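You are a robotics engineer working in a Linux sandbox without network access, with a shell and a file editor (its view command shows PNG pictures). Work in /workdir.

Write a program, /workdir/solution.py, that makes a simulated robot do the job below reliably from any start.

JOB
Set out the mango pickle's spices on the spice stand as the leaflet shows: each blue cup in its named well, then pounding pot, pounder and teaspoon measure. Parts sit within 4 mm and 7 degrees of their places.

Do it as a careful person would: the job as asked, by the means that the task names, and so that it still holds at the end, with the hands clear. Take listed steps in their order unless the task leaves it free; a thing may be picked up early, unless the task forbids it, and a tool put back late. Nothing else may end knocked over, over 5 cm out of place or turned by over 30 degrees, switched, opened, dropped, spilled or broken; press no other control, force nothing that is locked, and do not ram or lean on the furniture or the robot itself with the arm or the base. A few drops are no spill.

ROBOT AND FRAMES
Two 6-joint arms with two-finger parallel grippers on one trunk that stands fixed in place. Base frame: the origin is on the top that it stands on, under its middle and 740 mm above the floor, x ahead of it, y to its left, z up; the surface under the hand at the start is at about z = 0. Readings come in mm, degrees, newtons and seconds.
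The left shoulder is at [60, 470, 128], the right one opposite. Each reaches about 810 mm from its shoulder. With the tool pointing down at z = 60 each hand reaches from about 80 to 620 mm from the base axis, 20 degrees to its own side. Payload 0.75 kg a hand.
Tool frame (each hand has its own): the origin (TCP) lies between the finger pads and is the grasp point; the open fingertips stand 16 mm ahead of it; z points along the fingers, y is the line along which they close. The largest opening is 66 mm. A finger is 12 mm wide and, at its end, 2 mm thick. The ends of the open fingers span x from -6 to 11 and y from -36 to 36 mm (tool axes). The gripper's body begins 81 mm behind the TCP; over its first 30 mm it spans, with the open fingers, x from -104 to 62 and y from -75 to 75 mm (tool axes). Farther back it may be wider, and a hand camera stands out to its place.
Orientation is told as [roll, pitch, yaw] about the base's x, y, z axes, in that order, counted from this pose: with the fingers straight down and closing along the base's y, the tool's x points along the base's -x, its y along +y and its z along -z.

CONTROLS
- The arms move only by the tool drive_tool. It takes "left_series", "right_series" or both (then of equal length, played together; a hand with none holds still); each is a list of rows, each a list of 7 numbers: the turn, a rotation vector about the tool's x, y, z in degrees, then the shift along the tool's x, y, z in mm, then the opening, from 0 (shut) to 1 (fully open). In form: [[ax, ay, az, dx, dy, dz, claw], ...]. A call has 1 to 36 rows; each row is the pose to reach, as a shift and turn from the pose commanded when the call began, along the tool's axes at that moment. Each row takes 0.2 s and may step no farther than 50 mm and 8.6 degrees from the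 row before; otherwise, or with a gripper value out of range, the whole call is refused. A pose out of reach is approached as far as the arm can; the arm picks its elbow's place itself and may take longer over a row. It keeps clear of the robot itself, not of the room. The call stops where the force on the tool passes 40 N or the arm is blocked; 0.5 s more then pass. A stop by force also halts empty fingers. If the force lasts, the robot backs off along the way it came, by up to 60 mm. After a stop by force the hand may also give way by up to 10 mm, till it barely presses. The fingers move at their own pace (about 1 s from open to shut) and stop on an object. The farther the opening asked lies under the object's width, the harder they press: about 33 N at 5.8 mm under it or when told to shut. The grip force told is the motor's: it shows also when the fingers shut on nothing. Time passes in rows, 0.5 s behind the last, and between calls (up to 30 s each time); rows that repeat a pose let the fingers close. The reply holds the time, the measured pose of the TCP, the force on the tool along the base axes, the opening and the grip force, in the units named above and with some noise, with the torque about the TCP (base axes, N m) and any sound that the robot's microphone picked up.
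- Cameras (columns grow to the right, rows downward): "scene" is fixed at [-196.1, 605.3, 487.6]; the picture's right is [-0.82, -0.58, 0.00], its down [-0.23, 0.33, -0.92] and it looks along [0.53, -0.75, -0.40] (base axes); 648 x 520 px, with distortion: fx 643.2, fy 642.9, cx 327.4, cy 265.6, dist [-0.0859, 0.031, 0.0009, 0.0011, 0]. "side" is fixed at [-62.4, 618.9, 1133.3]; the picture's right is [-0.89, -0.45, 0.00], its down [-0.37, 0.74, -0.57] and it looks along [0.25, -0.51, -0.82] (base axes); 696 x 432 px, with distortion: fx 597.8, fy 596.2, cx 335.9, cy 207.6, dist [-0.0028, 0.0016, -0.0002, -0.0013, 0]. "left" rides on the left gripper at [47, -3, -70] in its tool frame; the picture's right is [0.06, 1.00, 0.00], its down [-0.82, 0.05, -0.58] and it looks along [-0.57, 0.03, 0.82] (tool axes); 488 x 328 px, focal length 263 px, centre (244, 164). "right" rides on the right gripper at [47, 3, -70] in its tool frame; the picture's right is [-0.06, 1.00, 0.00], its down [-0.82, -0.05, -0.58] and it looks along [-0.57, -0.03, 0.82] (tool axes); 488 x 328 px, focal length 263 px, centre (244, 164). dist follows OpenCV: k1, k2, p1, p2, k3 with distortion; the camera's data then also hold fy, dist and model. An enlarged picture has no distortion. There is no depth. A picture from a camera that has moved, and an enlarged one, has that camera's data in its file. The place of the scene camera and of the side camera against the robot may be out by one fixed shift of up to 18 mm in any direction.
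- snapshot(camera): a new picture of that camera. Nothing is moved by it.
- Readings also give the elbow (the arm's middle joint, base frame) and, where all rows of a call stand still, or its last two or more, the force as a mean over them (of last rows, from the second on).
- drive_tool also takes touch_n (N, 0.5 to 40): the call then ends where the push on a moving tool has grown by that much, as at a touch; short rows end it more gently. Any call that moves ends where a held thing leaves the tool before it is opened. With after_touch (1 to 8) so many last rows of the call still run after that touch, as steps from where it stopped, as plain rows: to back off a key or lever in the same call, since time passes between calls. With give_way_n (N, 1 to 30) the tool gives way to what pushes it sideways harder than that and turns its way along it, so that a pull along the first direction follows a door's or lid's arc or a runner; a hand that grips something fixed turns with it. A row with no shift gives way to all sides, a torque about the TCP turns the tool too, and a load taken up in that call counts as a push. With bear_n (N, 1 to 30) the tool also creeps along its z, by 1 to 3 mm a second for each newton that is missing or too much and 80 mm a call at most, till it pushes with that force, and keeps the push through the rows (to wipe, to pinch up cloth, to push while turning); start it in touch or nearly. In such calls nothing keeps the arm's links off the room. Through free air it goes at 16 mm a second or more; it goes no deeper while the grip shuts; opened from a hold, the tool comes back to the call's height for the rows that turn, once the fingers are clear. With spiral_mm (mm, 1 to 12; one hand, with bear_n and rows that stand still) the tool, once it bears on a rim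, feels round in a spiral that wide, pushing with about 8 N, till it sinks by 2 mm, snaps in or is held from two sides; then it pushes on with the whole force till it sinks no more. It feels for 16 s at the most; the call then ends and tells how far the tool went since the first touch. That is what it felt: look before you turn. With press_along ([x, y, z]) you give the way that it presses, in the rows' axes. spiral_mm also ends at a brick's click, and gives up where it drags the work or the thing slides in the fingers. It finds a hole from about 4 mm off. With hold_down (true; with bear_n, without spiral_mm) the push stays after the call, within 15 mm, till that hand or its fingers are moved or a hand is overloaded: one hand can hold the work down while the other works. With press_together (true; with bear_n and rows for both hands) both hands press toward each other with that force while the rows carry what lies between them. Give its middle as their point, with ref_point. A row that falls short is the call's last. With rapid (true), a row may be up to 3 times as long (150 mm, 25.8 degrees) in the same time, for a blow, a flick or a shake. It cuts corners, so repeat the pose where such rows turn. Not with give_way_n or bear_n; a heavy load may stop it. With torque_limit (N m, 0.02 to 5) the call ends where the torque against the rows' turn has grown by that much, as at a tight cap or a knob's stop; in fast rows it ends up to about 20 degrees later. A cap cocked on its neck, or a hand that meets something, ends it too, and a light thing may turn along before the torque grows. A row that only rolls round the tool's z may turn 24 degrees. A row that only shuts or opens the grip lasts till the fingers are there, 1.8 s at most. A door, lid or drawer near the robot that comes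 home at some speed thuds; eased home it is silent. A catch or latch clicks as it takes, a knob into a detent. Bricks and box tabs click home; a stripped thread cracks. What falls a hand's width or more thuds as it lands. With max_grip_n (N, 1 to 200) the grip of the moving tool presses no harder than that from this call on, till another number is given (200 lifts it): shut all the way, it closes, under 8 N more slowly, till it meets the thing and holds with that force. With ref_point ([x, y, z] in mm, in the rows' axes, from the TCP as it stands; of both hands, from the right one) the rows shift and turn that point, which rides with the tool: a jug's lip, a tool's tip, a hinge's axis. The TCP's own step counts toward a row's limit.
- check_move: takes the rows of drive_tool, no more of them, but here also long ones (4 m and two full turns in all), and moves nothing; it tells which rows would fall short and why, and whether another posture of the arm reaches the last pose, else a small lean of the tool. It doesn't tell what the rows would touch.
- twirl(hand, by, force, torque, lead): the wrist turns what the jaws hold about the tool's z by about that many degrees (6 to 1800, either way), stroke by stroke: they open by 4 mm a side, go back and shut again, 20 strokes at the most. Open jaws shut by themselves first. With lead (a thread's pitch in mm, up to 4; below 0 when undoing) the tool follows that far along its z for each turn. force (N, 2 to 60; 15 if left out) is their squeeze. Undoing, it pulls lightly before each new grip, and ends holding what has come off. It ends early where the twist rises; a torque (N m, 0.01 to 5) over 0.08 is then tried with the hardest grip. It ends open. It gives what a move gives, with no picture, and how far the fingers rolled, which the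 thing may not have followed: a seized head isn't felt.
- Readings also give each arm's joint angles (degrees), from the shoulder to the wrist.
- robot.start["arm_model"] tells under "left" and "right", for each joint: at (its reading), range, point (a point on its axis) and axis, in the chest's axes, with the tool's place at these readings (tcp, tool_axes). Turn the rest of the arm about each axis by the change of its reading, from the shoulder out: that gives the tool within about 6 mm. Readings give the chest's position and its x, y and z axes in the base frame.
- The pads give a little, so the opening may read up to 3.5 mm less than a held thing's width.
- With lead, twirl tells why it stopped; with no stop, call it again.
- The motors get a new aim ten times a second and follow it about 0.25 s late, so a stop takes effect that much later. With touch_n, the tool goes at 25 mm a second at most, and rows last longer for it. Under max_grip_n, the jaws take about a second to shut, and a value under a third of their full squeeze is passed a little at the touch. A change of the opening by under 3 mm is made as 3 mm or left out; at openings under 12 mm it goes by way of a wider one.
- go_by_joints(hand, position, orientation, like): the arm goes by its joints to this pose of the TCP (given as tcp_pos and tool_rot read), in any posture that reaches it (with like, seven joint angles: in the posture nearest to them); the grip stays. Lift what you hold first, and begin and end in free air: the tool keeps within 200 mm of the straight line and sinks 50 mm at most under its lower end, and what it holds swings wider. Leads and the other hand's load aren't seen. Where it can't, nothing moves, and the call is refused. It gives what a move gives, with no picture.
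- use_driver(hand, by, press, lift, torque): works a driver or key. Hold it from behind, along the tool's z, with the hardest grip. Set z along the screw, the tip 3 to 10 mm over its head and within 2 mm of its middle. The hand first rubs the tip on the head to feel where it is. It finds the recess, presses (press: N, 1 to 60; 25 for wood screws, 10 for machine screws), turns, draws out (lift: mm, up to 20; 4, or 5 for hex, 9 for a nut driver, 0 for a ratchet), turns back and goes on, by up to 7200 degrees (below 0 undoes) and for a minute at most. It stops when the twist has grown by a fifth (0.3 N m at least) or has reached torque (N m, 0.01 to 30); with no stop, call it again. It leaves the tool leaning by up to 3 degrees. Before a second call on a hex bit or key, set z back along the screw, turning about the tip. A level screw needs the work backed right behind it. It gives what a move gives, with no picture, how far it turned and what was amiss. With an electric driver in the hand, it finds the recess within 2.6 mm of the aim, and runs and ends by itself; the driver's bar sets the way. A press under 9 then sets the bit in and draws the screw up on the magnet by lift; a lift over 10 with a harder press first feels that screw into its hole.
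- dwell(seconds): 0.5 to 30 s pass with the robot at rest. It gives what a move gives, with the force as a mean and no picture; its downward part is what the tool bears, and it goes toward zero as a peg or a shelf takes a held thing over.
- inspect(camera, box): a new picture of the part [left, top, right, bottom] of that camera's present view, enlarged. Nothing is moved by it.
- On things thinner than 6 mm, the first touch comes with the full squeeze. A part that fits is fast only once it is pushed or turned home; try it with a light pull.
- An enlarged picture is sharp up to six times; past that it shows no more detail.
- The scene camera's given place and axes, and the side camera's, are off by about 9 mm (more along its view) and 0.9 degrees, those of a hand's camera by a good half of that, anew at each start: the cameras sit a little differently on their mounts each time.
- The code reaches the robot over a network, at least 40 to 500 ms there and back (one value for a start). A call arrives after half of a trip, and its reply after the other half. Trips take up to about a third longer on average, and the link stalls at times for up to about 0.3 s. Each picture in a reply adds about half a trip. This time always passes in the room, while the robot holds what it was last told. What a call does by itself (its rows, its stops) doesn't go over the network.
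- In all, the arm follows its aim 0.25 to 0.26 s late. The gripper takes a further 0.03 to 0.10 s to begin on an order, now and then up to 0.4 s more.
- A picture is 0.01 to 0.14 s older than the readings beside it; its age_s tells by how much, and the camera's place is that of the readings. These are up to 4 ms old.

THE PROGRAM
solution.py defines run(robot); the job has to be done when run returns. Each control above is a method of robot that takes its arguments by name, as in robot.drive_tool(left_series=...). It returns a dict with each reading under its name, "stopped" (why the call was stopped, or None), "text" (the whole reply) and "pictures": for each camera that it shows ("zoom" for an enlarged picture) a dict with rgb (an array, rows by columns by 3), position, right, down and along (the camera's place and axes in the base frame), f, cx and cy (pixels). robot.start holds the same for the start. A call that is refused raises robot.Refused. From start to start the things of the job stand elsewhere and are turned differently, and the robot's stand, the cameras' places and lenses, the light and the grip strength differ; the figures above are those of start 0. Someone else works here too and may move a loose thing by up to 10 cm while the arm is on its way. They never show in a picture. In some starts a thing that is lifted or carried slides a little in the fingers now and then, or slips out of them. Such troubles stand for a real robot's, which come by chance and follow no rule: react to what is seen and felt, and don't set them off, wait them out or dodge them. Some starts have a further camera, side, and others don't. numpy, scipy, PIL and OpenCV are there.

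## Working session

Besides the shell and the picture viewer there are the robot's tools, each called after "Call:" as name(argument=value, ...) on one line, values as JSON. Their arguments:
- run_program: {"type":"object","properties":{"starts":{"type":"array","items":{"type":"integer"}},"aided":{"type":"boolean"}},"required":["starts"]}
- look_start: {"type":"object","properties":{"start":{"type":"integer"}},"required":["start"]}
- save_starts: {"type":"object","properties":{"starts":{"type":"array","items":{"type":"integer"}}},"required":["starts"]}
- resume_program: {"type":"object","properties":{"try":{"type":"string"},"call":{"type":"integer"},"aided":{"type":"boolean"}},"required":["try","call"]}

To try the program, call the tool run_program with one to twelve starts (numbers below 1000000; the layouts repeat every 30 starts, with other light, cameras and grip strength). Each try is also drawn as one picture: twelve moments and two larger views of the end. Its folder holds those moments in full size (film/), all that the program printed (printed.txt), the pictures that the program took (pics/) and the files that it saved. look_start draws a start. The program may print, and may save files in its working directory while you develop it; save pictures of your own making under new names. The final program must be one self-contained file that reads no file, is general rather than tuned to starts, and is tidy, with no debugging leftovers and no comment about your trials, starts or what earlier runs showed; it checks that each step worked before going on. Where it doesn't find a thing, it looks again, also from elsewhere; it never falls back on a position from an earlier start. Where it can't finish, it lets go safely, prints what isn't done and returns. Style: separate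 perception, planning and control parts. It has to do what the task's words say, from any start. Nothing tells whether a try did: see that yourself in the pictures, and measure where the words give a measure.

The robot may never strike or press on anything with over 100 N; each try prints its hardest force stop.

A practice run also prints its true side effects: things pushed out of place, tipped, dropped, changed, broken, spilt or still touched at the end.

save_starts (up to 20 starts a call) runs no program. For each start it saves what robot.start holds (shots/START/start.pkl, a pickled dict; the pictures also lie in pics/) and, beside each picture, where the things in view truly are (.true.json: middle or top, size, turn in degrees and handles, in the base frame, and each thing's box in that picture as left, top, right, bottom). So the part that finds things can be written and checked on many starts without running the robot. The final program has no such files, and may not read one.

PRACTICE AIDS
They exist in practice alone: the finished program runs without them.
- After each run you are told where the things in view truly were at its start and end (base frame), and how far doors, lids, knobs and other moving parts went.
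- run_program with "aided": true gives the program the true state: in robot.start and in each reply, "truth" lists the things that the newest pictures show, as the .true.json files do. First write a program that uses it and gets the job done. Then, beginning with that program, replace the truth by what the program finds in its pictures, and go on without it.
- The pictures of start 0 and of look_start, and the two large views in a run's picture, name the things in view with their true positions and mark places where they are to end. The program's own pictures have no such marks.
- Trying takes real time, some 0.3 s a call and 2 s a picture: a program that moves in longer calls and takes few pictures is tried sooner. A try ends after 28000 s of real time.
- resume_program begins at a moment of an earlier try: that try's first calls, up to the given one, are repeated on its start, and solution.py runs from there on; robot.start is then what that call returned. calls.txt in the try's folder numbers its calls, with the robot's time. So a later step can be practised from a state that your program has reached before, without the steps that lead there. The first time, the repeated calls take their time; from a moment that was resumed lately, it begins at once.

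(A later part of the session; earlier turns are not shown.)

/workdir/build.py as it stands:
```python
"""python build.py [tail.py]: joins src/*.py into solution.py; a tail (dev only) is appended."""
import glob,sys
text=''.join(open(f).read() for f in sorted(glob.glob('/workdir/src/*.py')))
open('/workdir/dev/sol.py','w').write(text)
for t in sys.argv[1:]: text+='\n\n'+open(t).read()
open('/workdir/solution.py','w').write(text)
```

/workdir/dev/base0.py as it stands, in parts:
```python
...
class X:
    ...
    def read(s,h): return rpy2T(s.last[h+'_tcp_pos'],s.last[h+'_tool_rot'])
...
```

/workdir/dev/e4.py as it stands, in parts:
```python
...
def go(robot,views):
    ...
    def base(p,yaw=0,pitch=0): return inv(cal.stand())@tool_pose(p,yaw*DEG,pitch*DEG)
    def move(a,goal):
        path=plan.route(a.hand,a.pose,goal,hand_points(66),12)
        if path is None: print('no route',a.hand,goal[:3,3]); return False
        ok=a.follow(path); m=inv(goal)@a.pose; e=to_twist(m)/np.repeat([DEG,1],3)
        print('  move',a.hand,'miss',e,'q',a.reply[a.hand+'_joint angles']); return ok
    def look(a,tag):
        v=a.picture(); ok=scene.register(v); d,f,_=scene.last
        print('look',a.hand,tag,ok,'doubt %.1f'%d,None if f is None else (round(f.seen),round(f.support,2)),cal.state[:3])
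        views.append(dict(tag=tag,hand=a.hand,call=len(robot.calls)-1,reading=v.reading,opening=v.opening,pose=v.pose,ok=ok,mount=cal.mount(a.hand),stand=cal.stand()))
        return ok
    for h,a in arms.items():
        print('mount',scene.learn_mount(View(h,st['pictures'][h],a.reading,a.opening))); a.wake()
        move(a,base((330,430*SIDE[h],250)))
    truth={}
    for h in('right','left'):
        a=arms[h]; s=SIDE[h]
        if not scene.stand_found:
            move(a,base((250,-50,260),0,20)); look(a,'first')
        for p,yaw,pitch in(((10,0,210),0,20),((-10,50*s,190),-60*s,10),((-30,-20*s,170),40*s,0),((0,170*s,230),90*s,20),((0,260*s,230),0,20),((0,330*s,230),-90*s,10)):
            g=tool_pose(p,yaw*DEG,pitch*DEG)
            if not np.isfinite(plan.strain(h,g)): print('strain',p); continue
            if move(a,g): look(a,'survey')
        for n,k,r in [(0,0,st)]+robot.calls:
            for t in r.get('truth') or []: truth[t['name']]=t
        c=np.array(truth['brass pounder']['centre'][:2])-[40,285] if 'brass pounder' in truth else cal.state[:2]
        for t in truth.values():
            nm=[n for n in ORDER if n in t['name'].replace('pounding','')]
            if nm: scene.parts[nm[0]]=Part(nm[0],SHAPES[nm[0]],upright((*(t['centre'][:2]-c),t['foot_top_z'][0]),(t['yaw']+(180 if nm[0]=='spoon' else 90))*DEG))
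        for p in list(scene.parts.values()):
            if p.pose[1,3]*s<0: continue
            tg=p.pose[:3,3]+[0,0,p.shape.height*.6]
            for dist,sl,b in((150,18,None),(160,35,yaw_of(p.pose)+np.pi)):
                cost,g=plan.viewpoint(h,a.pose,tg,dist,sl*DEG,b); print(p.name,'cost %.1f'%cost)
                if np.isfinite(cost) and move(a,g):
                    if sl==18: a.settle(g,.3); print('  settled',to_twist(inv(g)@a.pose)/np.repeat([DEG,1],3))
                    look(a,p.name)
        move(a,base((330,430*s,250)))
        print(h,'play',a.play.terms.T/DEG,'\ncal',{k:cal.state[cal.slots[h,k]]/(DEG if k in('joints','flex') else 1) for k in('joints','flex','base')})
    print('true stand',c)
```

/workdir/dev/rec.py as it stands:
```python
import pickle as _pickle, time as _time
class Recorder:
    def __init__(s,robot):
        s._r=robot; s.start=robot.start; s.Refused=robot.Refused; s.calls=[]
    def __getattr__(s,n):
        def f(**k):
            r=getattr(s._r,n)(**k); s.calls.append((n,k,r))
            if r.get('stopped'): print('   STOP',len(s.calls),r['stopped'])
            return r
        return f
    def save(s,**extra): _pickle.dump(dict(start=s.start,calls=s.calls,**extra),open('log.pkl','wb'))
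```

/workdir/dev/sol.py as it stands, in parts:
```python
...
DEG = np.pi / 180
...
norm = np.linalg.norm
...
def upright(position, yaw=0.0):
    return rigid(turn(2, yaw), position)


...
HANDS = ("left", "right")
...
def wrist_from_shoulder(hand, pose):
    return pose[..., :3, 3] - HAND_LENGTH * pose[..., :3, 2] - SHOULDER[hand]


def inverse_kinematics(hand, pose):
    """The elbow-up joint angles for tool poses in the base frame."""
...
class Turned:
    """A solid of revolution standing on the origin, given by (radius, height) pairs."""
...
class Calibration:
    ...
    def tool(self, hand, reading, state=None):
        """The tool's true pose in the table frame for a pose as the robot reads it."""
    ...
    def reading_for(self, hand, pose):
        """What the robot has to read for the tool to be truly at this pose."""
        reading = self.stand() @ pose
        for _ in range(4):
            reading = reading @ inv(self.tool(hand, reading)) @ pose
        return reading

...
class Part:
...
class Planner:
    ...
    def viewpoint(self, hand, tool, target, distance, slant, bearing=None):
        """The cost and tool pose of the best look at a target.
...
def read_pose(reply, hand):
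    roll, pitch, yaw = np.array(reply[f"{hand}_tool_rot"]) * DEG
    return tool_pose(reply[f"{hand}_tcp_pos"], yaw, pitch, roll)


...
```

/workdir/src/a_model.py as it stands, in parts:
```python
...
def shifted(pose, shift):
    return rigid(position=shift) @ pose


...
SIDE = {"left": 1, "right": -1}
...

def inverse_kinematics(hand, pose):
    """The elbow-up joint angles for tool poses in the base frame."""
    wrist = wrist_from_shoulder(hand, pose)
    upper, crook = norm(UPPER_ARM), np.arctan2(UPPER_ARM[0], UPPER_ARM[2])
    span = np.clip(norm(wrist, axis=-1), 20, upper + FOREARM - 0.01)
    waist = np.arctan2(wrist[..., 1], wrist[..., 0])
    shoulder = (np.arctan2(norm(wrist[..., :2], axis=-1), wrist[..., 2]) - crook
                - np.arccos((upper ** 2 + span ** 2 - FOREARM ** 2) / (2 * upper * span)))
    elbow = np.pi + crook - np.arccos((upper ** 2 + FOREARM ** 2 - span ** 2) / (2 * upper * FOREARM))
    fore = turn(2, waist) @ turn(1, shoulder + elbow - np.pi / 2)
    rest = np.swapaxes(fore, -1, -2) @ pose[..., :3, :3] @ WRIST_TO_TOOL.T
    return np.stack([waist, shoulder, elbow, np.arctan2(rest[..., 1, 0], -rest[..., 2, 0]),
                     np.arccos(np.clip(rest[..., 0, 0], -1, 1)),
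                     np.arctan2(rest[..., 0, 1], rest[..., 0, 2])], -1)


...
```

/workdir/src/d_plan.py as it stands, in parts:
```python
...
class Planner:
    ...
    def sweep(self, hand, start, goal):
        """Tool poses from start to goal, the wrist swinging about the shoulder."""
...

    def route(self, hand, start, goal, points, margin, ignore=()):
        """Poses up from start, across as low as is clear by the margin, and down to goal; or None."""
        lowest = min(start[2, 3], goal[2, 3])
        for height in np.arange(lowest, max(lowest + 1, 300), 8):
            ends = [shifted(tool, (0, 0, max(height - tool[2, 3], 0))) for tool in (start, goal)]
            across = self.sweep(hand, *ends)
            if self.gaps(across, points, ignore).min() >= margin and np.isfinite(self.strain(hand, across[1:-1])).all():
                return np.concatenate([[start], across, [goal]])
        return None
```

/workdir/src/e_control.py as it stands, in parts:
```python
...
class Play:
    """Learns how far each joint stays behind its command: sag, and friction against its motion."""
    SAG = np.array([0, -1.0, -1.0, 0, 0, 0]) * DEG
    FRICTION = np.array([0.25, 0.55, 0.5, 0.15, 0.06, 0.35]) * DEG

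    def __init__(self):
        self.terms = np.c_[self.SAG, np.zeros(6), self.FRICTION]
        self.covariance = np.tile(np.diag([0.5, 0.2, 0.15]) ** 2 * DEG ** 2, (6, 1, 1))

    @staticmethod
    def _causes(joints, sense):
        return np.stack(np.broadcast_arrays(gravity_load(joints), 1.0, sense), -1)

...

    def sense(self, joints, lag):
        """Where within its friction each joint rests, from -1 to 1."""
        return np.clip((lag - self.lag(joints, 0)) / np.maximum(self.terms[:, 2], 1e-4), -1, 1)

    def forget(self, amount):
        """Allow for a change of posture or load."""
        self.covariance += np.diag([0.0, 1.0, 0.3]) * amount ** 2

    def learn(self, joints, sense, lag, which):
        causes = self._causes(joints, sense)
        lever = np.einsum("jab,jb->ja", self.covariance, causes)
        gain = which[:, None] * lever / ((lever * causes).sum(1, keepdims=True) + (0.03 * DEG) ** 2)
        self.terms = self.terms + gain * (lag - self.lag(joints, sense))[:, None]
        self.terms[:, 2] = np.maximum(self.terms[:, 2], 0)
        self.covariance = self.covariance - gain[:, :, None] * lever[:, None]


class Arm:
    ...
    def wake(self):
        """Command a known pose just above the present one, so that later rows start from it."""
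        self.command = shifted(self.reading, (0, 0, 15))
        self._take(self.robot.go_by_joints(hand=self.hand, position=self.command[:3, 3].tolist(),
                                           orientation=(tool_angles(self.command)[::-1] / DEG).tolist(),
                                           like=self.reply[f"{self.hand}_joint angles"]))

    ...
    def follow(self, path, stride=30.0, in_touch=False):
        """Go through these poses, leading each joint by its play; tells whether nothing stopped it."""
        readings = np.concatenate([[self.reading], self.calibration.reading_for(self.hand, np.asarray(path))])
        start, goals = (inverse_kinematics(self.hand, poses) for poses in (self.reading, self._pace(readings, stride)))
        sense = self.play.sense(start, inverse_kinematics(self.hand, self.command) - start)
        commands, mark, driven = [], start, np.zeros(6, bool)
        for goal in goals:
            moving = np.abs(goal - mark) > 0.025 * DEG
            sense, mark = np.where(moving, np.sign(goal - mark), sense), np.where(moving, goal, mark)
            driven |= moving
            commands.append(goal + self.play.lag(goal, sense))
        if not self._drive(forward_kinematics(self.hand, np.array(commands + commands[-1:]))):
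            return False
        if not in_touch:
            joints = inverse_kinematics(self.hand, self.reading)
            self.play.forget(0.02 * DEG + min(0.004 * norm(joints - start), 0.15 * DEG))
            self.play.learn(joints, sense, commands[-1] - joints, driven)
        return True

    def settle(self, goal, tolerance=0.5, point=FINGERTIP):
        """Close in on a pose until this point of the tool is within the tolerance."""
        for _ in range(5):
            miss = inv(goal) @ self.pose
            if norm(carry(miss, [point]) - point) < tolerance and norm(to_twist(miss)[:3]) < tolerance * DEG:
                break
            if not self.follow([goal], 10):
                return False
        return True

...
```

```bash
cd /workdir; python - <<'E'
s=open('src/e_control.py').read()
a=s.index("    def sense(self"); b=s.index("    def forget(")
s=s[:a]+s[b:]
s=s.replace('''(0.03 * DEG) ** 2)''','''self.SCATTER ** 2)''').replace('''    FRICTION = np.array([0.25, 0.55, 0.5, 0.15, 0.06, 0.35]) * DEG
''','''    FRICTION = np.array([0.25, 0.55, 0.45, 0.13, 0.06, 0.28]) * DEG
    SCATTER = np.array([[0.09], [0.12], [0.2], [0.14], [0.2], [0.16]]) * DEG
''').replace('''        sense = self.play.sense(start, inverse_kinematics(self.hand, self.command) - start)
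        commands, mark, driven = [], start, np.zeros(6, bool)
''','''        commands, mark, sense = [], start, np.zeros(6)
''').replace('''            moving = np.abs(goal - mark) > 0.025 * DEG
''','''            moving = np.abs(goal - mark) > 0.04 * DEG
''').replace('''            driven |= moving
''','').replace("commands[-1] - joints, driven)","commands[-1] - joints, sense != 0)").replace("self.play.forget(0.02 * DEG + min(0.004 * norm(joints - start), 0.15 * DEG))","self.play.forget(0.015 * DEG + min(0.002 * norm(joints - start), 0.08 * DEG))").replace("tolerance=0.5","tolerance=0.8")
open('src/e_control.py','w').write(s)
s=open('dev/e4.py').read()
a=s.index("        for p,yaw,pitch in"); b=s.index("        for n,k,r in [(0,0,st)]")
s=s[:a]+'''        for tg,dist,sl,b in(((0,0,38),250,15,None),((0,0,38),220,30,s*120),((0,0,38),220,30,s*60),((0,230*s,20),330,10,180),((0,230*s,20),300,30,-90*s)):
            cost,g=plan.viewpoint(h,a.pose,np.array(tg),dist,sl*DEG,None if b is None else b*DEG)
            if not np.isfinite(cost): print('noview',tg); continue
            if move(a,g): look(a,'survey')
'''+s[b:]
s=s.replace("a.settle(g,.3)","a.settle(g,.7)").replace("    for h,a in arms.items():\n","    scene.parts['x']=Part('x',Turned([(75,0),(75,115)]),upright((40,260,0)))\n    for h,a in arms.items():\n",1).replace("        for t in truth.values():","        scene.parts.pop('x',None) if 'brass pounder' in truth else 0\n        for t in truth.values():").replace("(round(f.seen),round(f.support,2))","(round(f.seen),round(float(f.support),2))")
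open('dev/e4.py','w').write(s)
E
python build.py dev/rec.py dev/e4.py
```

```text
(no output)
```

Call:
run_program(starts=[1,2,3,5,7,20], aided=true)

```text
start 1: the program ran to its end; ended at 121 s after 69 calls; force stops 0; side effects: none; picture: runs/010_start1/film.png
truly, at the start (base frame, mm): turmeric cup middle [258.0, -272.0, 26.0], turned -110.0 degrees; chilli cup middle [335.0, -359.0, 26.0], turned -101.0 degrees; hing cup middle [284.0, 212.0, 26.0], turned 5.0 degrees; mustard cup middle [366.0, 140.0, 26.0], turned -95.0 degrees; salt cup middle [229.0, 119.0, 26.0], turned -158.0 degrees; brass pounding pot middle [388.0, -273.0, 33.0], turned 140.0 degrees; brass pounder middle [370.0, 218.0, 61.0], turned -90.0 degrees; teaspoon measure middle [445.0, -366.0, 16.0], turned 169.0 degrees; spice stand middle [330.0, -67.0, 29.0], turned -90.0 degrees; spice work board middle [330.0, -67.0, 14.0], turned -90.0 degrees; spice stand leaflet middle [592.0, -9.0, 133.0], turned -95.0 degrees
truly, at the end (base frame, mm): turmeric cup middle [258.0, -272.0, 26.0], turned -110.0 degrees; chilli cup middle [335.0, -359.0, 26.0], turned -101.0 degrees; hing cup middle [284.0, 212.0, 26.0], turned 5.0 degrees; mustard cup middle [366.0, 140.0, 26.0], turned -95.0 degrees; salt cup middle [229.0, 119.0, 26.0], turned -158.0 degrees; brass pounding pot middle [388.0, -273.0, 33.0], turned 140.0 degrees; brass pounder middle [370.0, 218.0, 61.0], turned -90.0 degrees; teaspoon measure middle [445.0, -366.0, 16.0], turned 169.0 degrees; spice stand middle [330.0, -67.0, 29.0], turned -90.0 degrees; spice work board middle [330.0, -67.0, 14.0], turned -90.0 degrees
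  0.7  -0.99] q [55.2, 30.5, 0.0, 60.9, 11.9, 76.0, -47.1]
look left survey True doubt 1.7 (232, 0.89) [334.32 -67.49   0.  ]
  move left miss [0.09 0.18 0.28 0.53 0.4  0.4 ] q [48.8, 14.8, 0.0, 63.8, 5.4, 109.3, 50.3]
look left survey True doubt 3.6 (177, 0.91) [335.25 -67.49  -0.  ]
  move left miss [-0.31 -0.22 -0.12 -0.7  -0.25  2.27] q [53.9, 20.8, 0.0, 65.2, 4.7, 88.8, 133.8]
look left survey True doubt 2.0 (42, 0.99) [335.05 -67.56  -0.  ]
hing cost 0.1
  move left miss [ 0.01 -0.01  0.29 -0.2  -0.88 -1.6 ] q [49.1, 3.4, 0.0, 110.5, -2.7, 67.4, 98.6]
  settled [ 0.09 -0.01 -0.13  0.03 -0.43 -0.31]
look left hing False doubt 2.0 (0, 0.0) [335.05 -67.56  -0.  ]
hing cost 0.5
  move left miss [-0.    0.27  0.08  1.14 -0.72  0.88] q [54.1, 9.6, 0.0, 105.1, -2.5, 66.4, 133.7]
look left hing False doubt 1.9 (0, 0.0) [335.05 -67.56  -0.  ]
mustard cost 0.0
  move left miss [ 0.03  0.25 -0.02  0.24 -0.32 -1.03] q [47.3, 22.2, 0.0, 83.7, -2.5, 75.4, 127.1]
  settled [ 0.12 -0.25 -0.01  0.29  0.04  0.36]
look left mustard False doubt 1.8 (0, 0.0) [335.05 -67.56  -0.  ]
mustard cost 0.4
  move left miss [-0.04  0.07 -0.09 -0.19 -0.33 -0.41] q [54.9, 15.6, 0.0, 94.9, -11.7, 65.4, 58.3]
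look left mustard False doubt 1.8 (11, 0.93) [335.05 -67.56  -0.  ]
salt cost 0.0
  move left miss [-0.03  0.3  -0.2   1.57  0.19  0.09] q [64.7, 11.8, 0.0, 99.5, -2.5, 70.3, 64.5]
  settled [-0.03  0.   -0.11 -0.03 -0.18 -0.18]
look left salt True doubt 1.8 (40, 0.71) [334.74 -67.45   0.  ]
salt cost 0.2
  move left miss [ 0.03 -0.24 -0.17  0.85  0.15 -1.09] q [64.9, 4.3, 0.0, 111.9, -2.7, 65.1, -5.2]
look left salt True doubt 1.5 (113, 0.85) [334.61 -67.31   0.  ]
pounder cost 0.5
  move left miss [ 0.02  0.11  0.08  0.23 -1.08  0.12] q [40.6, 10.6, 0.0, 92.6, -2.7, 78.3, -29.8]
  settled [ 0.01 -0.1   0.07 -0.19  0.4  -0.01]
look left pounder True doubt 1.7 (197, 0.86) [334.7  -67.24   0.  ]
pounder cost 0.2
  move left miss [-0.21  0.03  0.13 -0.82  0.55  0.73] q [44.6, 6.3, 0.0, 101.0, -2.9, 74.3, 44.2]
look left pounder False doubt 1.5 (8, 1.0) [334.7  -67.24   0.  ]
  move left miss [ 0.14 -0.36  0.16  0.72 -0.37 -0.24] q [9.9, -16.3, 0.0, 102.4, -2.7, 94.9, 9.4]
left play [[ 0.   -1.01 -1.16  0.    0.    0.  ]
 [-0.03  0.29 -0.02 -0.03  0.1  -0.17]
 [ 0.27  0.51  0.45  0.02  0.18  0.32]] 
cal {'joints': array([ 0.88, -0.13,  0.09, -2.76, -1.36,  0.62]), 'flex': array([ 0.  , -0.09,  0.19,  0.  ,  0.89,  0.  ]), 'base': array([ 0.51,  2.72, -2.92])}
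true stand [330. -67.]

start 2: the program crashed; ended at 20 s after 9 calls; force stops 0; side effects: none; picture: runs/010_start2/film.png
truly, at the start (base frame, mm): turmeric cup middle [277.0, -230.0, 26.0], turned 162.0 degrees; chilli cup middle [285.0, -309.0, 26.0], turned -101.0 degrees; hing cup middle [261.0, 261.0, 26.0], turned -86.0 degrees; mustard cup middle [353.0, 182.0, 26.0], turned -29.0 degrees; salt cup middle [208.0, 183.0, 26.0], turned -74.0 degrees; brass pounding pot middle [165.0, -321.0, 33.0], turned 146.0 degrees; brass pounder middle [320.0, 268.0, 61.0], turned -90.0 degrees; teaspoon measure middle [376.0, -262.0, 16.0], turned -90.0 degrees; spice stand middle [280.0, -17.0, 29.0], turned -90.0 degrees; spice work board middle [280.0, -17.0, 14.0], turned -90.0 degrees; spice stand leaflet middle [541.0, 18.0, 133.0], turned -95.0 degrees
truly, at the end (base frame, mm): turmeric cup middle [277.0, -230.0, 26.0], turned 162.0 degrees; chilli cup middle [285.0, -309.0, 26.0], turned -101.0 degrees; hing cup middle [261.0, 261.0, 26.0], turned -86.0 degrees; mustard cup middle [353.0, 182.0, 26.0], turned -29.0 degrees; salt cup middle [208.0, 183.0, 26.0], turned -74.0 degrees; brass pounding pot middle [165.0, -321.0, 33.0], turned 146.0 degrees; brass pounder middle [320.0, 268.0, 61.0], turned -90.0 degrees; teaspoon measure middle [376.0, -262.0, 16.0], turned -90.0 degrees; spice stand middle [280.0, -17.0, 29.0], turned -90.0 degrees; spice work board middle [280.0, -17.0, 14.0], turned -90.0 degrees; spice stand leaflet middle [541.0, 18.0, 133.0], turned -95.0 degrees
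4]
no route right [ -11.62 -121.69  212.5 ]
turmeric cost 0.0
no route right [  -7.5  -213.39  105.64]
turmeric cost 1.6
no route right [   0.61 -163.27   93.74]
chilli cost 0.1
no route right [ -11.72 -292.8    99.2 ]
chilli cost 0.9
no route right [ -31.64 -281.87  101.4 ]
pot cost 2.4
no route right [-123.95 -309.64  108.47]
pot cost 4.6
no route right [ -83.15 -286.29  115.75]
spoon cost 0.2
no route right [  93.4  -248.7    93.64]
spoon cost 0.3
no route right [  92.39 -294.73   81.74]
no route right [  80.83 -410.87  250.  ]
right play [[ 0.   -1.   -1.    0.    0.    0.  ]
 [ 0.    0.    0.    0.    0.    0.  ]
 [ 0.25  0.55  0.45  0.13  0.06  0.28]] 
cal {'joints': array([-0.  , -0.01, -0.  ,  0.79,  0.21, -0.03]), 'flex': array([-0.  , -0.01, -0.  , -0.  , -0.  , -0.  ]), 'base': array([ 0.  , -0.  ,  0.09])}
  move left miss [ -1.54   1.43  -5.76 -38.57  90.28  -0.37] q [61.6, 16.2, 0.0, 73.1, -6.3, 84.9, 43.3]
look left survey False doubt 35.0 None [280.52 -14.19  -0.08]
  move left miss [ -1.89  -6.2  -32.02   6.68  33.5  -34.56] q [63.5, 17.0, 0.0, 74.1, -3.4, 83.5, 31.3]
look left survey False doubt 34.2 None [280.52 -14.19  -0.08]
Traceback (most recent call last):
  File "solution.py", line 942, in run
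    try: go(robot,views)
         ~~^^^^^^^^^^^^^
  File "solution.py", line 971, in go
    if move(a,g): look(a,'survey')
       ~~~~^^^^^
  File "solution.py", line 952, in move
    ok=a.follow(path); m=inv(goal)@a.pose; e=to_twist(m)/np.repeat([DEG,1],3)
  File "solution.py", line 903, in follow
    if not self._drive(forward_kinematics(self.hand, np.array(commands + commands[-1:]))):
           ~~~~~~~~~~~^^^^^^^^^^^^^^^^^^^^^^^^^^^^^^^^^^^^^^^^^^^^^^^^^^^^^^^^^^^^^^^^^^^
  File "solution.py", line 876, in _drive
    self._take(self.robot.drive_tool(**{f"{self.hand}_series": rows.tolist()}, **options))
               ~~~~~~~~~~~~~~~~~~~~~^^^^^^^^^^^^^^^^^^^^^^^^^^^^^^^^^^^^^^^^^^^^^^^^^^^^^
  File "solution.py", line 932, in f
    r=getattr(s._r,n)(**k); s.calls.append((n,k,r))
Refused: row 1 steps farther than a row can; nothing moved

start 3: the program ran to its end; ended at 147 s after 74 calls; force stops 0; side effects: none; picture: runs/010_start3/film.png
truly, at the start (base frame, mm): turmeric cup middle [77.0, -272.0, 26.0], turned 176.0 degrees; chilli cup middle [185.0, -309.0, 26.0], turned -101.0 degrees; hing cup middle [253.0, 182.0, 26.0], turned -21.0 degrees; mustard cup middle [294.0, 285.0, 26.0], turned 133.0 degrees; salt cup middle [145.0, 275.0, 26.0], turned -110.0 degrees; brass pounding pot middle [200.0, -222.0, 33.0], turned -90.0 degrees; brass pounder middle [220.0, 268.0, 61.0], turned -90.0 degrees; teaspoon measure middle [276.0, -262.0, 16.0], turned -90.0 degrees; spice stand leaflet middle [459.0, -77.0, 133.0], turned -88.0 degrees
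truly, at the end (base frame, mm): turmeric cup middle [77.0, -272.0, 26.0], turned 176.0 degrees; chilli cup middle [185.0, -309.0, 26.0], turned -101.0 degrees; hing cup middle [253.0, 182.0, 26.0], turned -21.0 degrees; mustard cup middle [294.0, 285.0, 26.0], turned 133.0 degrees; salt cup middle [145.0, 275.0, 26.0], turned -110.0 degrees; brass pounding pot middle [200.0, -222.0, 33.0], turned -90.0 degrees; brass pounder middle [220.0, 268.0, 61.0], turned -90.0 degrees; teaspoon measure middle [276.0, -262.0, 16.0], turned -90.0 degrees; spice stand leaflet middle [459.0, -77.0, 133.0], turned -88.0 degrees
0.5, 21.0, 0.0, 74.8, -0.9, 86.5, -53.6]
look left survey True doubt 1.9 (262, 0.88) [187.86 -19.18   0.  ]
  move left miss [ 0.33 -0.34  0.24  0.35  2.2  -1.96] q [62.8, -13.0, 0.0, 96.9, 8.3, 102.3, 60.0]
look left survey True doubt 3.3 (169, 0.94) [185.61 -18.6    0.01]
  move left miss [ 0.03  0.17 -0.07  1.57 -0.49  0.09] q [76.2, 2.9, 0.0, 90.3, -0.4, 88.7, 142.3]
look left survey True doubt 1.8 (36, 0.83) [185.62 -18.67   0.01]
hing cost 0.0
  move left miss [-0.22 -0.02  0.14  0.87  0.58  1.15] q [56.6, 3.5, 0.0, 110.9, -0.2, 68.0, 122.4]
  settled [-0.04  0.01 -0.36 -0.43 -0.03 -0.16]
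look left hing False doubt 1.9 (0, 0.0) [185.62 -18.67   0.01]
hing cost 0.0
  move left miss [ 0.04 -0.03 -0.16  0.19  0.4  -0.52] q [61.8, 9.5, 0.0, 105.1, -0.4, 67.7, 128.0]
look left hing False doubt 1.7 (13, 1.0) [185.62 -18.67   0.01]
mustard cost 0.7
  move left miss [-0.11 -0.08 -0.13 -0.11 -0.02 -0.48] q [38.0, -4.4, 0.0, 120.1, -0.3, 66.4, -116.0]
  settled [-0.11 -0.08 -0.13 -0.11 -0.02 -0.48]
look left mustard True doubt 2.7 (53, 0.87) [186.83 -18.01   0.  ]
mustard cost 3.0
  move left miss [-0.07 -0.25 -0.15  0.39 -0.61 -1.02] q [25.8, -9.2, 0.0, 100.6, -9.7, 88.2, -107.8]
look left mustard True doubt 2.3 (101, 0.76) [187.1  -18.18   0.  ]
salt cost 0.1
  move left miss [-0.02  0.01  0.05 -0.61 -0.77  0.47] q [64.7, -21.1, 0.0, 136.1, -0.3, 67.0, -89.4]
  settled [ 0.46  0.14  0.14 -0.28  0.46  0.41]
look left salt False doubt 1.6 (5, 0.6) [187.1  -18.18   0.  ]
salt cost 0.6
  move left miss [ 0.03 -0.03  0.26 -1.32 -0.31 -1.06] q [73.9, -28.7, 0.0, 143.7, -0.2, 66.9, 39.4]
look left salt False doubt 1.7 (12, 0.88) [187.1  -18.18   0.  ]
pounder cost 0.3
  move left miss [ 0.19 -0.15 -0.06 -1.1   0.21  0.28] q [48.9, -11.6, 0.0, 120.9, 3.2, 82.0, 14.1]
  settled [ 0.04  0.04  0.14  0.1  -0.23  0.12]
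look left pounder False doubt 1.6 (6, 0.91) [187.1  -18.18   0.  ]
pounder cost 0.1
  move left miss [ 0.2   0.07  0.18 -0.11 -0.28 -0.58] q [59.8, -20.4, 0.0, 129.1, 0.0, 73.2, 55.4]
look left pounder False doubt 1.6 (8, 1.0) [187.1  -18.18   0.  ]
  move left miss [-0.27  0.11  0.1  -0.59  0.87  0.49] q [8.5, -15.7, 0.0, 102.4, -0.5, 95.5, 4.2]
left play [[ 0.   -0.82 -1.    0.   -0.06  0.  ]
 [-0.14 -0.08  0.01  0.04  0.02 -0.25]
 [ 0.32  0.31  0.42  0.06  0.04  0.19]] 
cal {'joints': array([ 0.25, -0.17,  0.11, -0.19, -1.69, -3.97]), 'flex': array([ 0.  , -0.41, -0.05,  0.  ,  0.25,  0.  ]), 'base': array([ 0.35, -0.65, -2.44])}
true stand [180. -17.]

start 5: the program ran to its end; ended at 147 s after 81 calls; force stops 0; side effects: none; picture: runs/010_start5/film.png
truly, at the start (base frame, mm): turmeric cup middle [70.0, -246.0, 26.0], turned -168.0 degrees; chilli cup middle [165.0, -300.0, 26.0], turned 72.0 degrees; hing cup middle [88.0, 289.0, 26.0], turned -126.0 degrees; mustard cup middle [238.0, 183.0, 26.0], turned -128.0 degrees; salt cup middle [121.0, 184.0, 26.0], turned -97.0 degrees; brass pounding pot middle [159.0, -209.0, 33.0], turned -73.0 degrees; brass pounder middle [220.0, 268.0, 61.0], turned -90.0 degrees; teaspoon measure middle [276.0, -262.0, 16.0], turned -90.0 degrees; spice stand leaflet middle [452.0, -72.0, 133.0], turned -92.0 degrees
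truly, at the end (base frame, mm): turmeric cup middle [70.0, -246.0, 26.0], turned -168.0 degrees; chilli cup middle [165.0, -300.0, 26.0], turned 72.0 degrees; hing cup middle [88.0, 289.0, 26.0], turned -126.0 degrees; mustard cup middle [238.0, 183.0, 26.0], turned -128.0 degrees; salt cup middle [121.0, 184.0, 26.0], turned -97.0 degrees; brass pounding pot middle [159.0, -209.0, 33.0], turned -73.0 degrees; brass pounder middle [220.0, 268.0, 61.0], turned -90.0 degrees; teaspoon measure middle [276.0, -262.0, 16.0], turned -90.0 degrees; spice stand leaflet middle [452.0, -72.0, 133.0], turned -92.0 degrees
1.73] q [70.8, 19.4, 0.0, 76.0, 1.5, 82.9, -51.8]
look left survey True doubt 1.8 (265, 0.88) [178.12 -16.72   0.  ]
  move left miss [ 0.17 -0.07  0.05  0.26  0.19 -0.1 ] q [64.1, -13.5, 0.0, 97.0, 10.7, 98.7, 62.5]
look left survey True doubt 3.3 (171, 0.92) [177.49 -16.21   0.  ]
  move left miss [-0.27 -0.25 -0.14 -0.26  0.79  2.31] q [71.9, -5.3, 0.0, 99.0, 7.9, 76.9, 138.3]
look left survey True doubt 1.8 (39, 0.81) [177.43 -16.55   0.  ]
hing cost 0.3
  move left miss [ 0.19 -0.16 -0.08 -0.08  0.01 -1.37] q [81.9, -30.4, 0.0, 142.0, 1.6, 66.4, 39.1]
  settled [-0.23  0.21 -0.18  0.41  0.    0.48]
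look left hing True doubt 2.3 (34, 0.92) [176.92 -16.64   0.  ]
hing cost 1.8
  move left miss [ 0.63 -0.01  0.19  0.29 -0.01 -2.29] q [114.6, -37.1, 0.0, 134.1, 1.5, 80.6, 91.6]
look left hing False doubt 2.2 (27, 0.66) [176.92 -16.64   0.  ]
mustard cost 0.0
  move left miss [ 0.11  0.06 -0.13 -0.43 -0.75  0.34] q [58.3, 0.0, 0.0, 114.3, 1.7, 64.0, 25.5]
  settled [-0.1   0.26  0.16  0.39 -0.06 -0.19]
look left mustard False doubt 1.7 (17, 0.79) [176.92 -16.64   0.  ]
mustard cost 1.3
  move left miss [ 0.1  -0.16  0.19 -0.95 -0.08  1.3 ] q [67.6, -10.1, 0.0, 121.5, 1.5, 66.7, 44.5]
look left mustard False doubt 1.6 (27, 0.8) [176.92 -16.64   0.  ]
salt cost 0.0
  move left miss [ 0.2   0.06  0.17 -0.08  0.83 -0.55] q [78.4, -8.2, 0.0, 123.4, 1.7, 62.9, 55.3]
  settled [-0.19 -0.18 -0.13 -0.57  0.24 -0.1 ]
look left salt True doubt 1.6 (42, 0.75) [177.09 -16.67   0.  ]
salt cost 0.0
  move left miss [-0.3   0.14  0.28  0.83  0.32  1.03] q [87.6, -8.5, 0.0, 126.7, 1.7, 60.4, 74.3]
look left salt False doubt 1.2 (35, 0.71) [177.09 -16.67   0.  ]
pounder cost 0.2
  move left miss [-0.21  0.09 -0.15  1.48  1.08  1.58] q [52.0, -18.1, 0.0, 124.8, 1.5, 71.8, 39.3]
  settled [-0.11  0.1  -0.16 -0.16 -0.27  0.2 ]
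look left pounder False doubt 1.7 (9, 1.0) [177.09 -16.67   0.  ]
pounder cost 0.0
  move left miss [-0.12  0.16  0.07 -0.66 -0.72 -1.65] q [61.2, -21.5, 0.0, 129.5, 1.6, 70.4, 58.3]
look left pounder False doubt 1.6 (8, 1.0) [177.09 -16.67   0.  ]
  move left miss [ 0.05 -0.12 -0.   -1.81 -0.07 -0.32] q [8.0, -16.2, 0.0, 102.6, 1.6, 91.8, 5.0]
left play [[ 0.   -1.   -1.13  0.    0.02  0.  ]
 [-0.05 -0.16  0.21  0.02 -0.08 -0.05]
 [ 0.4   0.32  0.44  0.06  0.19  0.36]] 
cal {'joints': array([-0.25,  0.12,  0.08,  1.52,  1.54, -3.21]), 'flex': array([ 0.  ,  0.03, -0.06,  0.  , -0.38,  0.  ]), 'base': array([ 0.89, -0.54, -0.95])}
true stand [180. -17.]

start 7: the program ran to its end; ended at 180 s after 90 calls; force stops 0; side effects: none; picture: runs/010_start7/film.png
truly, at the start (base frame, mm): turmeric cup middle [81.0, -286.0, 26.0], turned -136.0 degrees; chilli cup middle [185.0, -309.0, 26.0], turned -101.0 degrees; hing cup middle [81.0, 287.0, 26.0], turned -91.0 degrees; mustard cup middle [192.0, 183.0, 26.0], turned -83.0 degrees; salt cup middle [108.0, 183.0, 26.0], turned -74.0 degrees; brass pounding pot middle [197.0, -239.0, 33.0], turned 2.0 degrees; brass pounder middle [220.0, 268.0, 61.0], turned -90.0 degrees; teaspoon measure middle [276.0, -262.0, 16.0], turned -90.0 degrees; spice stand leaflet middle [455.0, -104.0, 133.0], turned -94.0 degrees
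truly, at the end (base frame, mm): turmeric cup middle [81.0, -286.0, 26.0], turned -136.0 degrees; chilli cup middle [185.0, -309.0, 26.0], turned -101.0 degrees; hing cup middle [81.0, 287.0, 26.0], turned -91.0 degrees; mustard cup middle [192.0, 183.0, 26.0], turned -83.0 degrees; salt cup middle [108.0, 183.0, 26.0], turned -74.0 degrees; brass pounding pot middle [197.0, -239.0, 33.0], turned 2.0 degrees; brass pounder middle [220.0, 268.0, 61.0], turned -90.0 degrees; teaspoon measure middle [276.0, -262.0, 16.0], turned -90.0 degrees; spice stand leaflet middle [455.0, -104.0, 133.0], turned -94.0 degrees
] q [72.3, 18.7, 0.0, 76.4, -1.1, 81.3, -46.1]
look left survey True doubt 2.0 (269, 0.88) [169.38 -18.88   0.01]
  move left miss [-0.1  -0.32  0.11 -0.25  1.74 -1.62] q [66.3, -13.4, 0.0, 96.1, 7.7, 97.8, 69.1]
look left survey True doubt 3.2 (170, 0.85) [172.35 -18.33  -0.  ]
  move left miss [-0.17 -0.21 -0.02 -0.8  -0.02  1.22] q [73.3, -5.2, 0.0, 98.1, 4.8, 76.1, 144.0]
look left survey True doubt 1.8 (39, 0.86) [172.29 -18.59  -0.  ]
hing cost 0.2
  move left miss [ 0.41  0.19  0.03  0.9  -0.18 -1.26] q [87.5, -29.1, 0.0, 140.7, -1.4, 64.6, 128.9]
  settled [-0.09  0.1  -0.46 -0.25 -0.01  0.43]
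look left hing False doubt 2.3 (0, 0.0) [172.29 -18.59  -0.  ]
hing cost 0.3
  move left miss [ 0.55 -0.01 -0.02  0.08 -1.9  -1.22] q [100.3, -25.1, 0.0, 140.2, -1.5, 61.0, 111.8]
look left hing False doubt 2.5 (0, 0.0) [172.29 -18.59  -0.  ]
mustard cost 0.0
  move left miss [ 0.04  0.05 -0.03  1.25  0.21 -0.46] q [68.0, -3.9, 0.0, 118.1, -1.2, 62.4, 79.3]
  settled [-0.06  0.05 -0.24  0.2  -0.07  0.72]
look left mustard False doubt 1.8 (11, 0.95) [172.29 -18.59  -0.  ]
mustard cost 0.1
  move left miss [-0.1  -0.04 -0.2  -0.14  0.02  1.19] q [76.1, -3.3, 0.0, 120.2, -1.4, 59.8, 87.8]
look left mustard False doubt 1.8 (16, 0.9) [172.29 -18.59  -0.  ]
salt cost 0.0
  move left miss [ 0.15 -0.15 -0.26 -0.23 -0.35 -0.3 ] q [83.2, -7.7, 0.0, 122.4, -1.5, 61.9, 95.0]
  settled [ 0.15 -0.15 -0.26 -0.23 -0.35 -0.3 ]
look left salt False doubt 1.8 (16, 0.8) [172.29 -18.59  -0.  ]
salt cost 0.1
  move left miss [-0.16  0.39 -0.04 -1.33 -0.55 -0.73] q [90.9, -3.9, 0.0, 120.4, -0.9, 60.1, 112.2]
look left salt False doubt 1.9 (15, 0.89) [172.29 -18.59  -0.  ]
pounder cost 0.1
  move left miss [0.09 0.   0.06 0.41 1.02 0.49] q [54.4, -18.1, 0.0, 124.1, -1.3, 70.7, 75.8]
  settled [-0.01  0.1  -0.14  0.07 -0.07  0.36]
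look left pounder False doubt 2.2 (3, 1.0) [172.29 -18.59  -0.  ]
pounder cost 0.1
  move left miss [ 0.23 -0.01  0.03 -1.05 -0.79 -0.27] q [63.7, -21.5, 0.0, 129.0, -1.3, 69.0, 65.1]
look left pounder False doubt 2.0 (8, 1.0) [172.29 -18.59  -0.  ]
  move left miss [-0.03  0.14 -0.02 -1.61  1.81  1.03] q [8.7, -16.3, 0.0, 102.7, -1.4, 90.4, 10.3]
left play [[ 0.   -0.74 -1.11  0.   -0.01  0.  ]
 [-0.21 -0.17  0.13 -0.   -0.03 -0.1 ]
 [ 0.27  0.34  0.46  0.04  0.11  0.21]] 
cal {'joints': array([ 0.59,  0.12,  0.2 , -1.38,  3.04,  2.14]), 'flex': array([ 0.  ,  0.04, -0.05,  0.  , -0.33,  0.  ]), 'base': array([ 1.51,  0.28, -1.51])}
true stand [180. -17.]

start 20: the program crashed; ended at 3 s after 3 calls; force stops 0; side effects: none; picture: runs/010_start20/film.png
truly, at the start (base frame, mm): turmeric cup middle [66.0, -316.0, 26.0], turned -142.0 degrees; chilli cup middle [154.0, -305.0, 26.0], turned -156.0 degrees; hing cup middle [296.0, 276.0, 26.0], turned -139.0 degrees; mustard cup middle [192.0, 183.0, 26.0], turned -83.0 degrees; salt cup middle [75.0, 164.0, 26.0], turned -153.0 degrees; brass pounding pot middle [200.0, -222.0, 33.0], turned -90.0 degrees; brass pounder middle [220.0, 268.0, 61.0], turned -90.0 degrees; teaspoon measure middle [276.0, -262.0, 16.0], turned -90.0 degrees; spice stand leaflet middle [452.0, -13.0, 133.0], turned -91.0 degrees; spice stand middle [180.0, -17.0, 29.0], turned -90.0 degrees; spice work board middle [180.0, -17.0, 14.0], turned -90.0 degrees
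truly, at the end (base frame, mm): turmeric cup middle [66.0, -316.0, 26.0], turned -142.0 degrees; chilli cup middle [154.0, -305.0, 26.0], turned -156.0 degrees; hing cup middle [296.0, 276.0, 26.0], turned -139.0 degrees; mustard cup middle [192.0, 183.0, 26.0], turned -83.0 degrees; salt cup middle [75.0, 164.0, 26.0], turned -153.0 degrees; brass pounding pot middle [200.0, -222.0, 33.0], turned -90.0 degrees; brass pounder middle [220.0, 268.0, 61.0], turned -90.0 degrees; teaspoon measure middle [276.0, -262.0, 16.0], turned -90.0 degrees; spice stand leaflet middle [452.0, -13.0, 133.0], turned -91.0 degrees; spice stand middle [180.0, -17.0, 29.0], turned -90.0 degrees; spice work board middle [180.0, -17.0, 14.0], turned -90.0 degrees
mount True
  move left miss [ 0.1  0.2  0.2  1.3 -0.9 -0.9] q [8.5, -16.3, 0.0, 102.9, 0.1, 93.6, 8.2]
mount True
Traceback (most recent call last):
  File "solution.py", line 942, in run
    try: go(robot,views)
         ~~^^^^^^^^^^^^^
  File "solution.py", line 961, in go
    print('mount',scene.learn_mount(View(h,st['pictures'][h],a.reading,a.opening))); a.wake()
                                                                                     ~~~~~~^^
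  File "solution.py", line 864, in wake
    self._take(self.robot.go_by_joints(hand=self.hand, position=self.command[:3, 3].tolist(),
               ~~~~~~~~~~~~~~~~~~~~~~~^^^^^^^^^^^^^^^^^^^^^^^^^^^^^^^^^^^^^^^^^^^^^^^^^^^^^^^
  File "solution.py", line 932, in f
    r=getattr(s._r,n)(**k); s.calls.append((n,k,r))
Refused: it found no way there; nothing moved
```

```bash
cd /workdir; head -14 runs/010_start2/printed.txt | cut -c1-170; grep -c . runs/010_start2/calls.txt; grep -h "no route\|STOP\|noview\|False doubt [0-9][0-9]" runs/010_start{1,3,5,7}/printed.txt; cd dev; python - <<'E'
from sol import *
import pickle
np.set_printoptions(linewidth=220,suppress=True,precision=0)
for s in range(30):
    st=pickle.load(open(f'../shots/{s}/start.pkl','rb'))
    print(s,*[(np.array(st[h+'_tcp_pos']),np.array(st[h+'_tool_rot']),round(norm(wrist_from_shoulder(h,read_pose(st,h))))) for h in HANDS]) if s%3==2 else 0
E
```

```text
mount True
  move left miss [ 0.1 -0.2 -0.2  0.8  0.2 -0.5] q [8.4, -16.4, 0.0, 103.1, 0.1, 93.2, 8.6]
mount True
no route right [  80. -390.  250.]
no route right [  0. -10. 260.]
look right first True doubt 425.7 (220, 0.98) [280.52 -14.19  -0.08]
no route right [-19.99 -29.99 208.94]
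no route right [-38.26 -56.79 161.48]
no route right [ 30.05 -61.53 161.48]
no route right [ -28.69 -225.37  271.84]
no route right [ -11.62 -121.69  212.5 ]
turmeric cost 0.0
no route right [  -7.5  -213.39  105.64]
turmeric cost 1.6
8
no route right [  80. -390.  250.]
no route right [ -0. -10. 260.]
2 (array([270., 229., 312.]), array([ 1.,  1., -0.]), 502) (array([284., -45., 264.]), array([-1.,  1.,  0.]), 590)
5 (array([326., 346., 281.]), array([ 0.,  1., -0.]), 461) (array([ 395., -470.,  202.]), array([ 0.,  1., -0.]), 436)
8 (array([276., 316., 340.]), array([1., 1., 0.]), 492) (array([ 394., -470.,  202.]), array([-0.,  1.,  0.]), 435)
11 (array([350., 390., 262.]), array([0., 1., 0.]), 452) (array([ 395., -469.,  202.]), array([-0.,  1.,  0.]), 436)
14 (array([298., 192., 300.]), array([ 1.,  1., -0.]), 525) (array([340., -93., 248.]), array([-1.,  1.,  0.]), 572)
17 (array([332., 255., 269.]), array([1., 1., 0.]), 489) (array([284., -43., 250.]), array([-1.,  1.,  0.]), 583)
20 (array([363., 339., 285.]), array([ 0.,  1., -0.]), 489) (array([286.,  -4., 226.]), array([-1.,  1.,  1.]), 601)
23 (array([399., 384., 269.]), array([0., 1., 0.]), 491) (array([ 395., -470.,  202.]), array([-0.,  1., -0.]), 436)
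26 (array([291., 387., 346.]), array([0., 1., 0.]), 486) (array([288.,  -1., 226.]), array([-1.,  1.,  0.]), 605)
29 (array([300., 292., 330.]), array([1., 1., 0.]), 503) (array([287., -21., 226.]), array([-1.,  1.,  0.]), 588)
```

```bash
cd /workdir; python - <<'E'
s=open('src/e_control.py').read()
s=s.replace('''        """Command a known pose just above the present one, so that later rows start from it."""
        self.command = shifted(self.reading, (0, 0, 15))
''','''        """Command a known pose close to the present one, so that later rows start from it."""
        self.command = drawn_in(self.hand, shifted(self.reading, (0, 0, 10)), 575)
''')
open('src/e_control.py','w').write(s)
s=open('src/a_model.py').read()
s=s.replace('''def inverse_kinematics(hand, pose):''','''def drawn_in(hand, pose, span):
    """The pose moved level towards the shoulder, if need be, till the wrist is within this span."""
    wrist = wrist_from_shoulder(hand, pose)
    share = min(np.sqrt(span ** 2 - wrist[2] ** 2) / norm(wrist[:2]), 1)
    return shifted(pose, (*(share - 1) * wrist[:2], 0))


def inverse_kinematics(hand, pose):''')
open('src/a_model.py','w').write(s)
s=open('src/d_plan.py').read()
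a=s.index("    def route(self")
s=s[:a]+'''    def _raised(self, hand, tool, height):
        if height <= tool[2, 3]:
            return tool
        reading = self.calibration.reading_for(hand, tool)
        return self.calibration.tool(hand, drawn_in(hand, shifted(reading, (0, 0, height - tool[2, 3])), 596))

    def route(self, hand, start, goal, points, margin, ignore=()):
        """Poses up from start, across as low as is clear by the margin, and down to goal; or None."""
        for height in np.arange(min(start[2, 3], goal[2, 3], 300), 301, 8):
            first, last = (self._raised(hand, tool, height) for tool in (start, goal))
            across = self.sweep(hand, first, last)
            if self.gaps(across, points, ignore).min() < margin:
                continue
            up, down = self.sweep(hand, start, first), self.sweep(hand, goal, last)
            if all((gaps > np.minimum(gaps[0] - 2, margin / 2)).all()
                   for gaps in (self.gaps(leg, points, ignore) for leg in (up, down))):
                return np.concatenate([up, across, down[::-1]])
        return None
'''
open('src/d_plan.py','w').write(s)
s=open('dev/rec.py').read()
s='''import builtins as _b
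_log=open('log.txt','w')
def print(*a,**k): _b.print(*a,**k,file=_log,flush=True)
'''+s
open('dev/rec.py','w').write(s)
s=open('dev/e4.py').read()
s=s.replace("        move(a,base((330,430*SIDE[h],250)))\n    truth","        a.follow(plan.sweep(h,a.pose,base((330,430*SIDE[h],250))))\n    truth")
open('dev/e4.py','w').write(s)
E
python build.py dev/rec.py dev/e4.py
```

```text
(no output)
```

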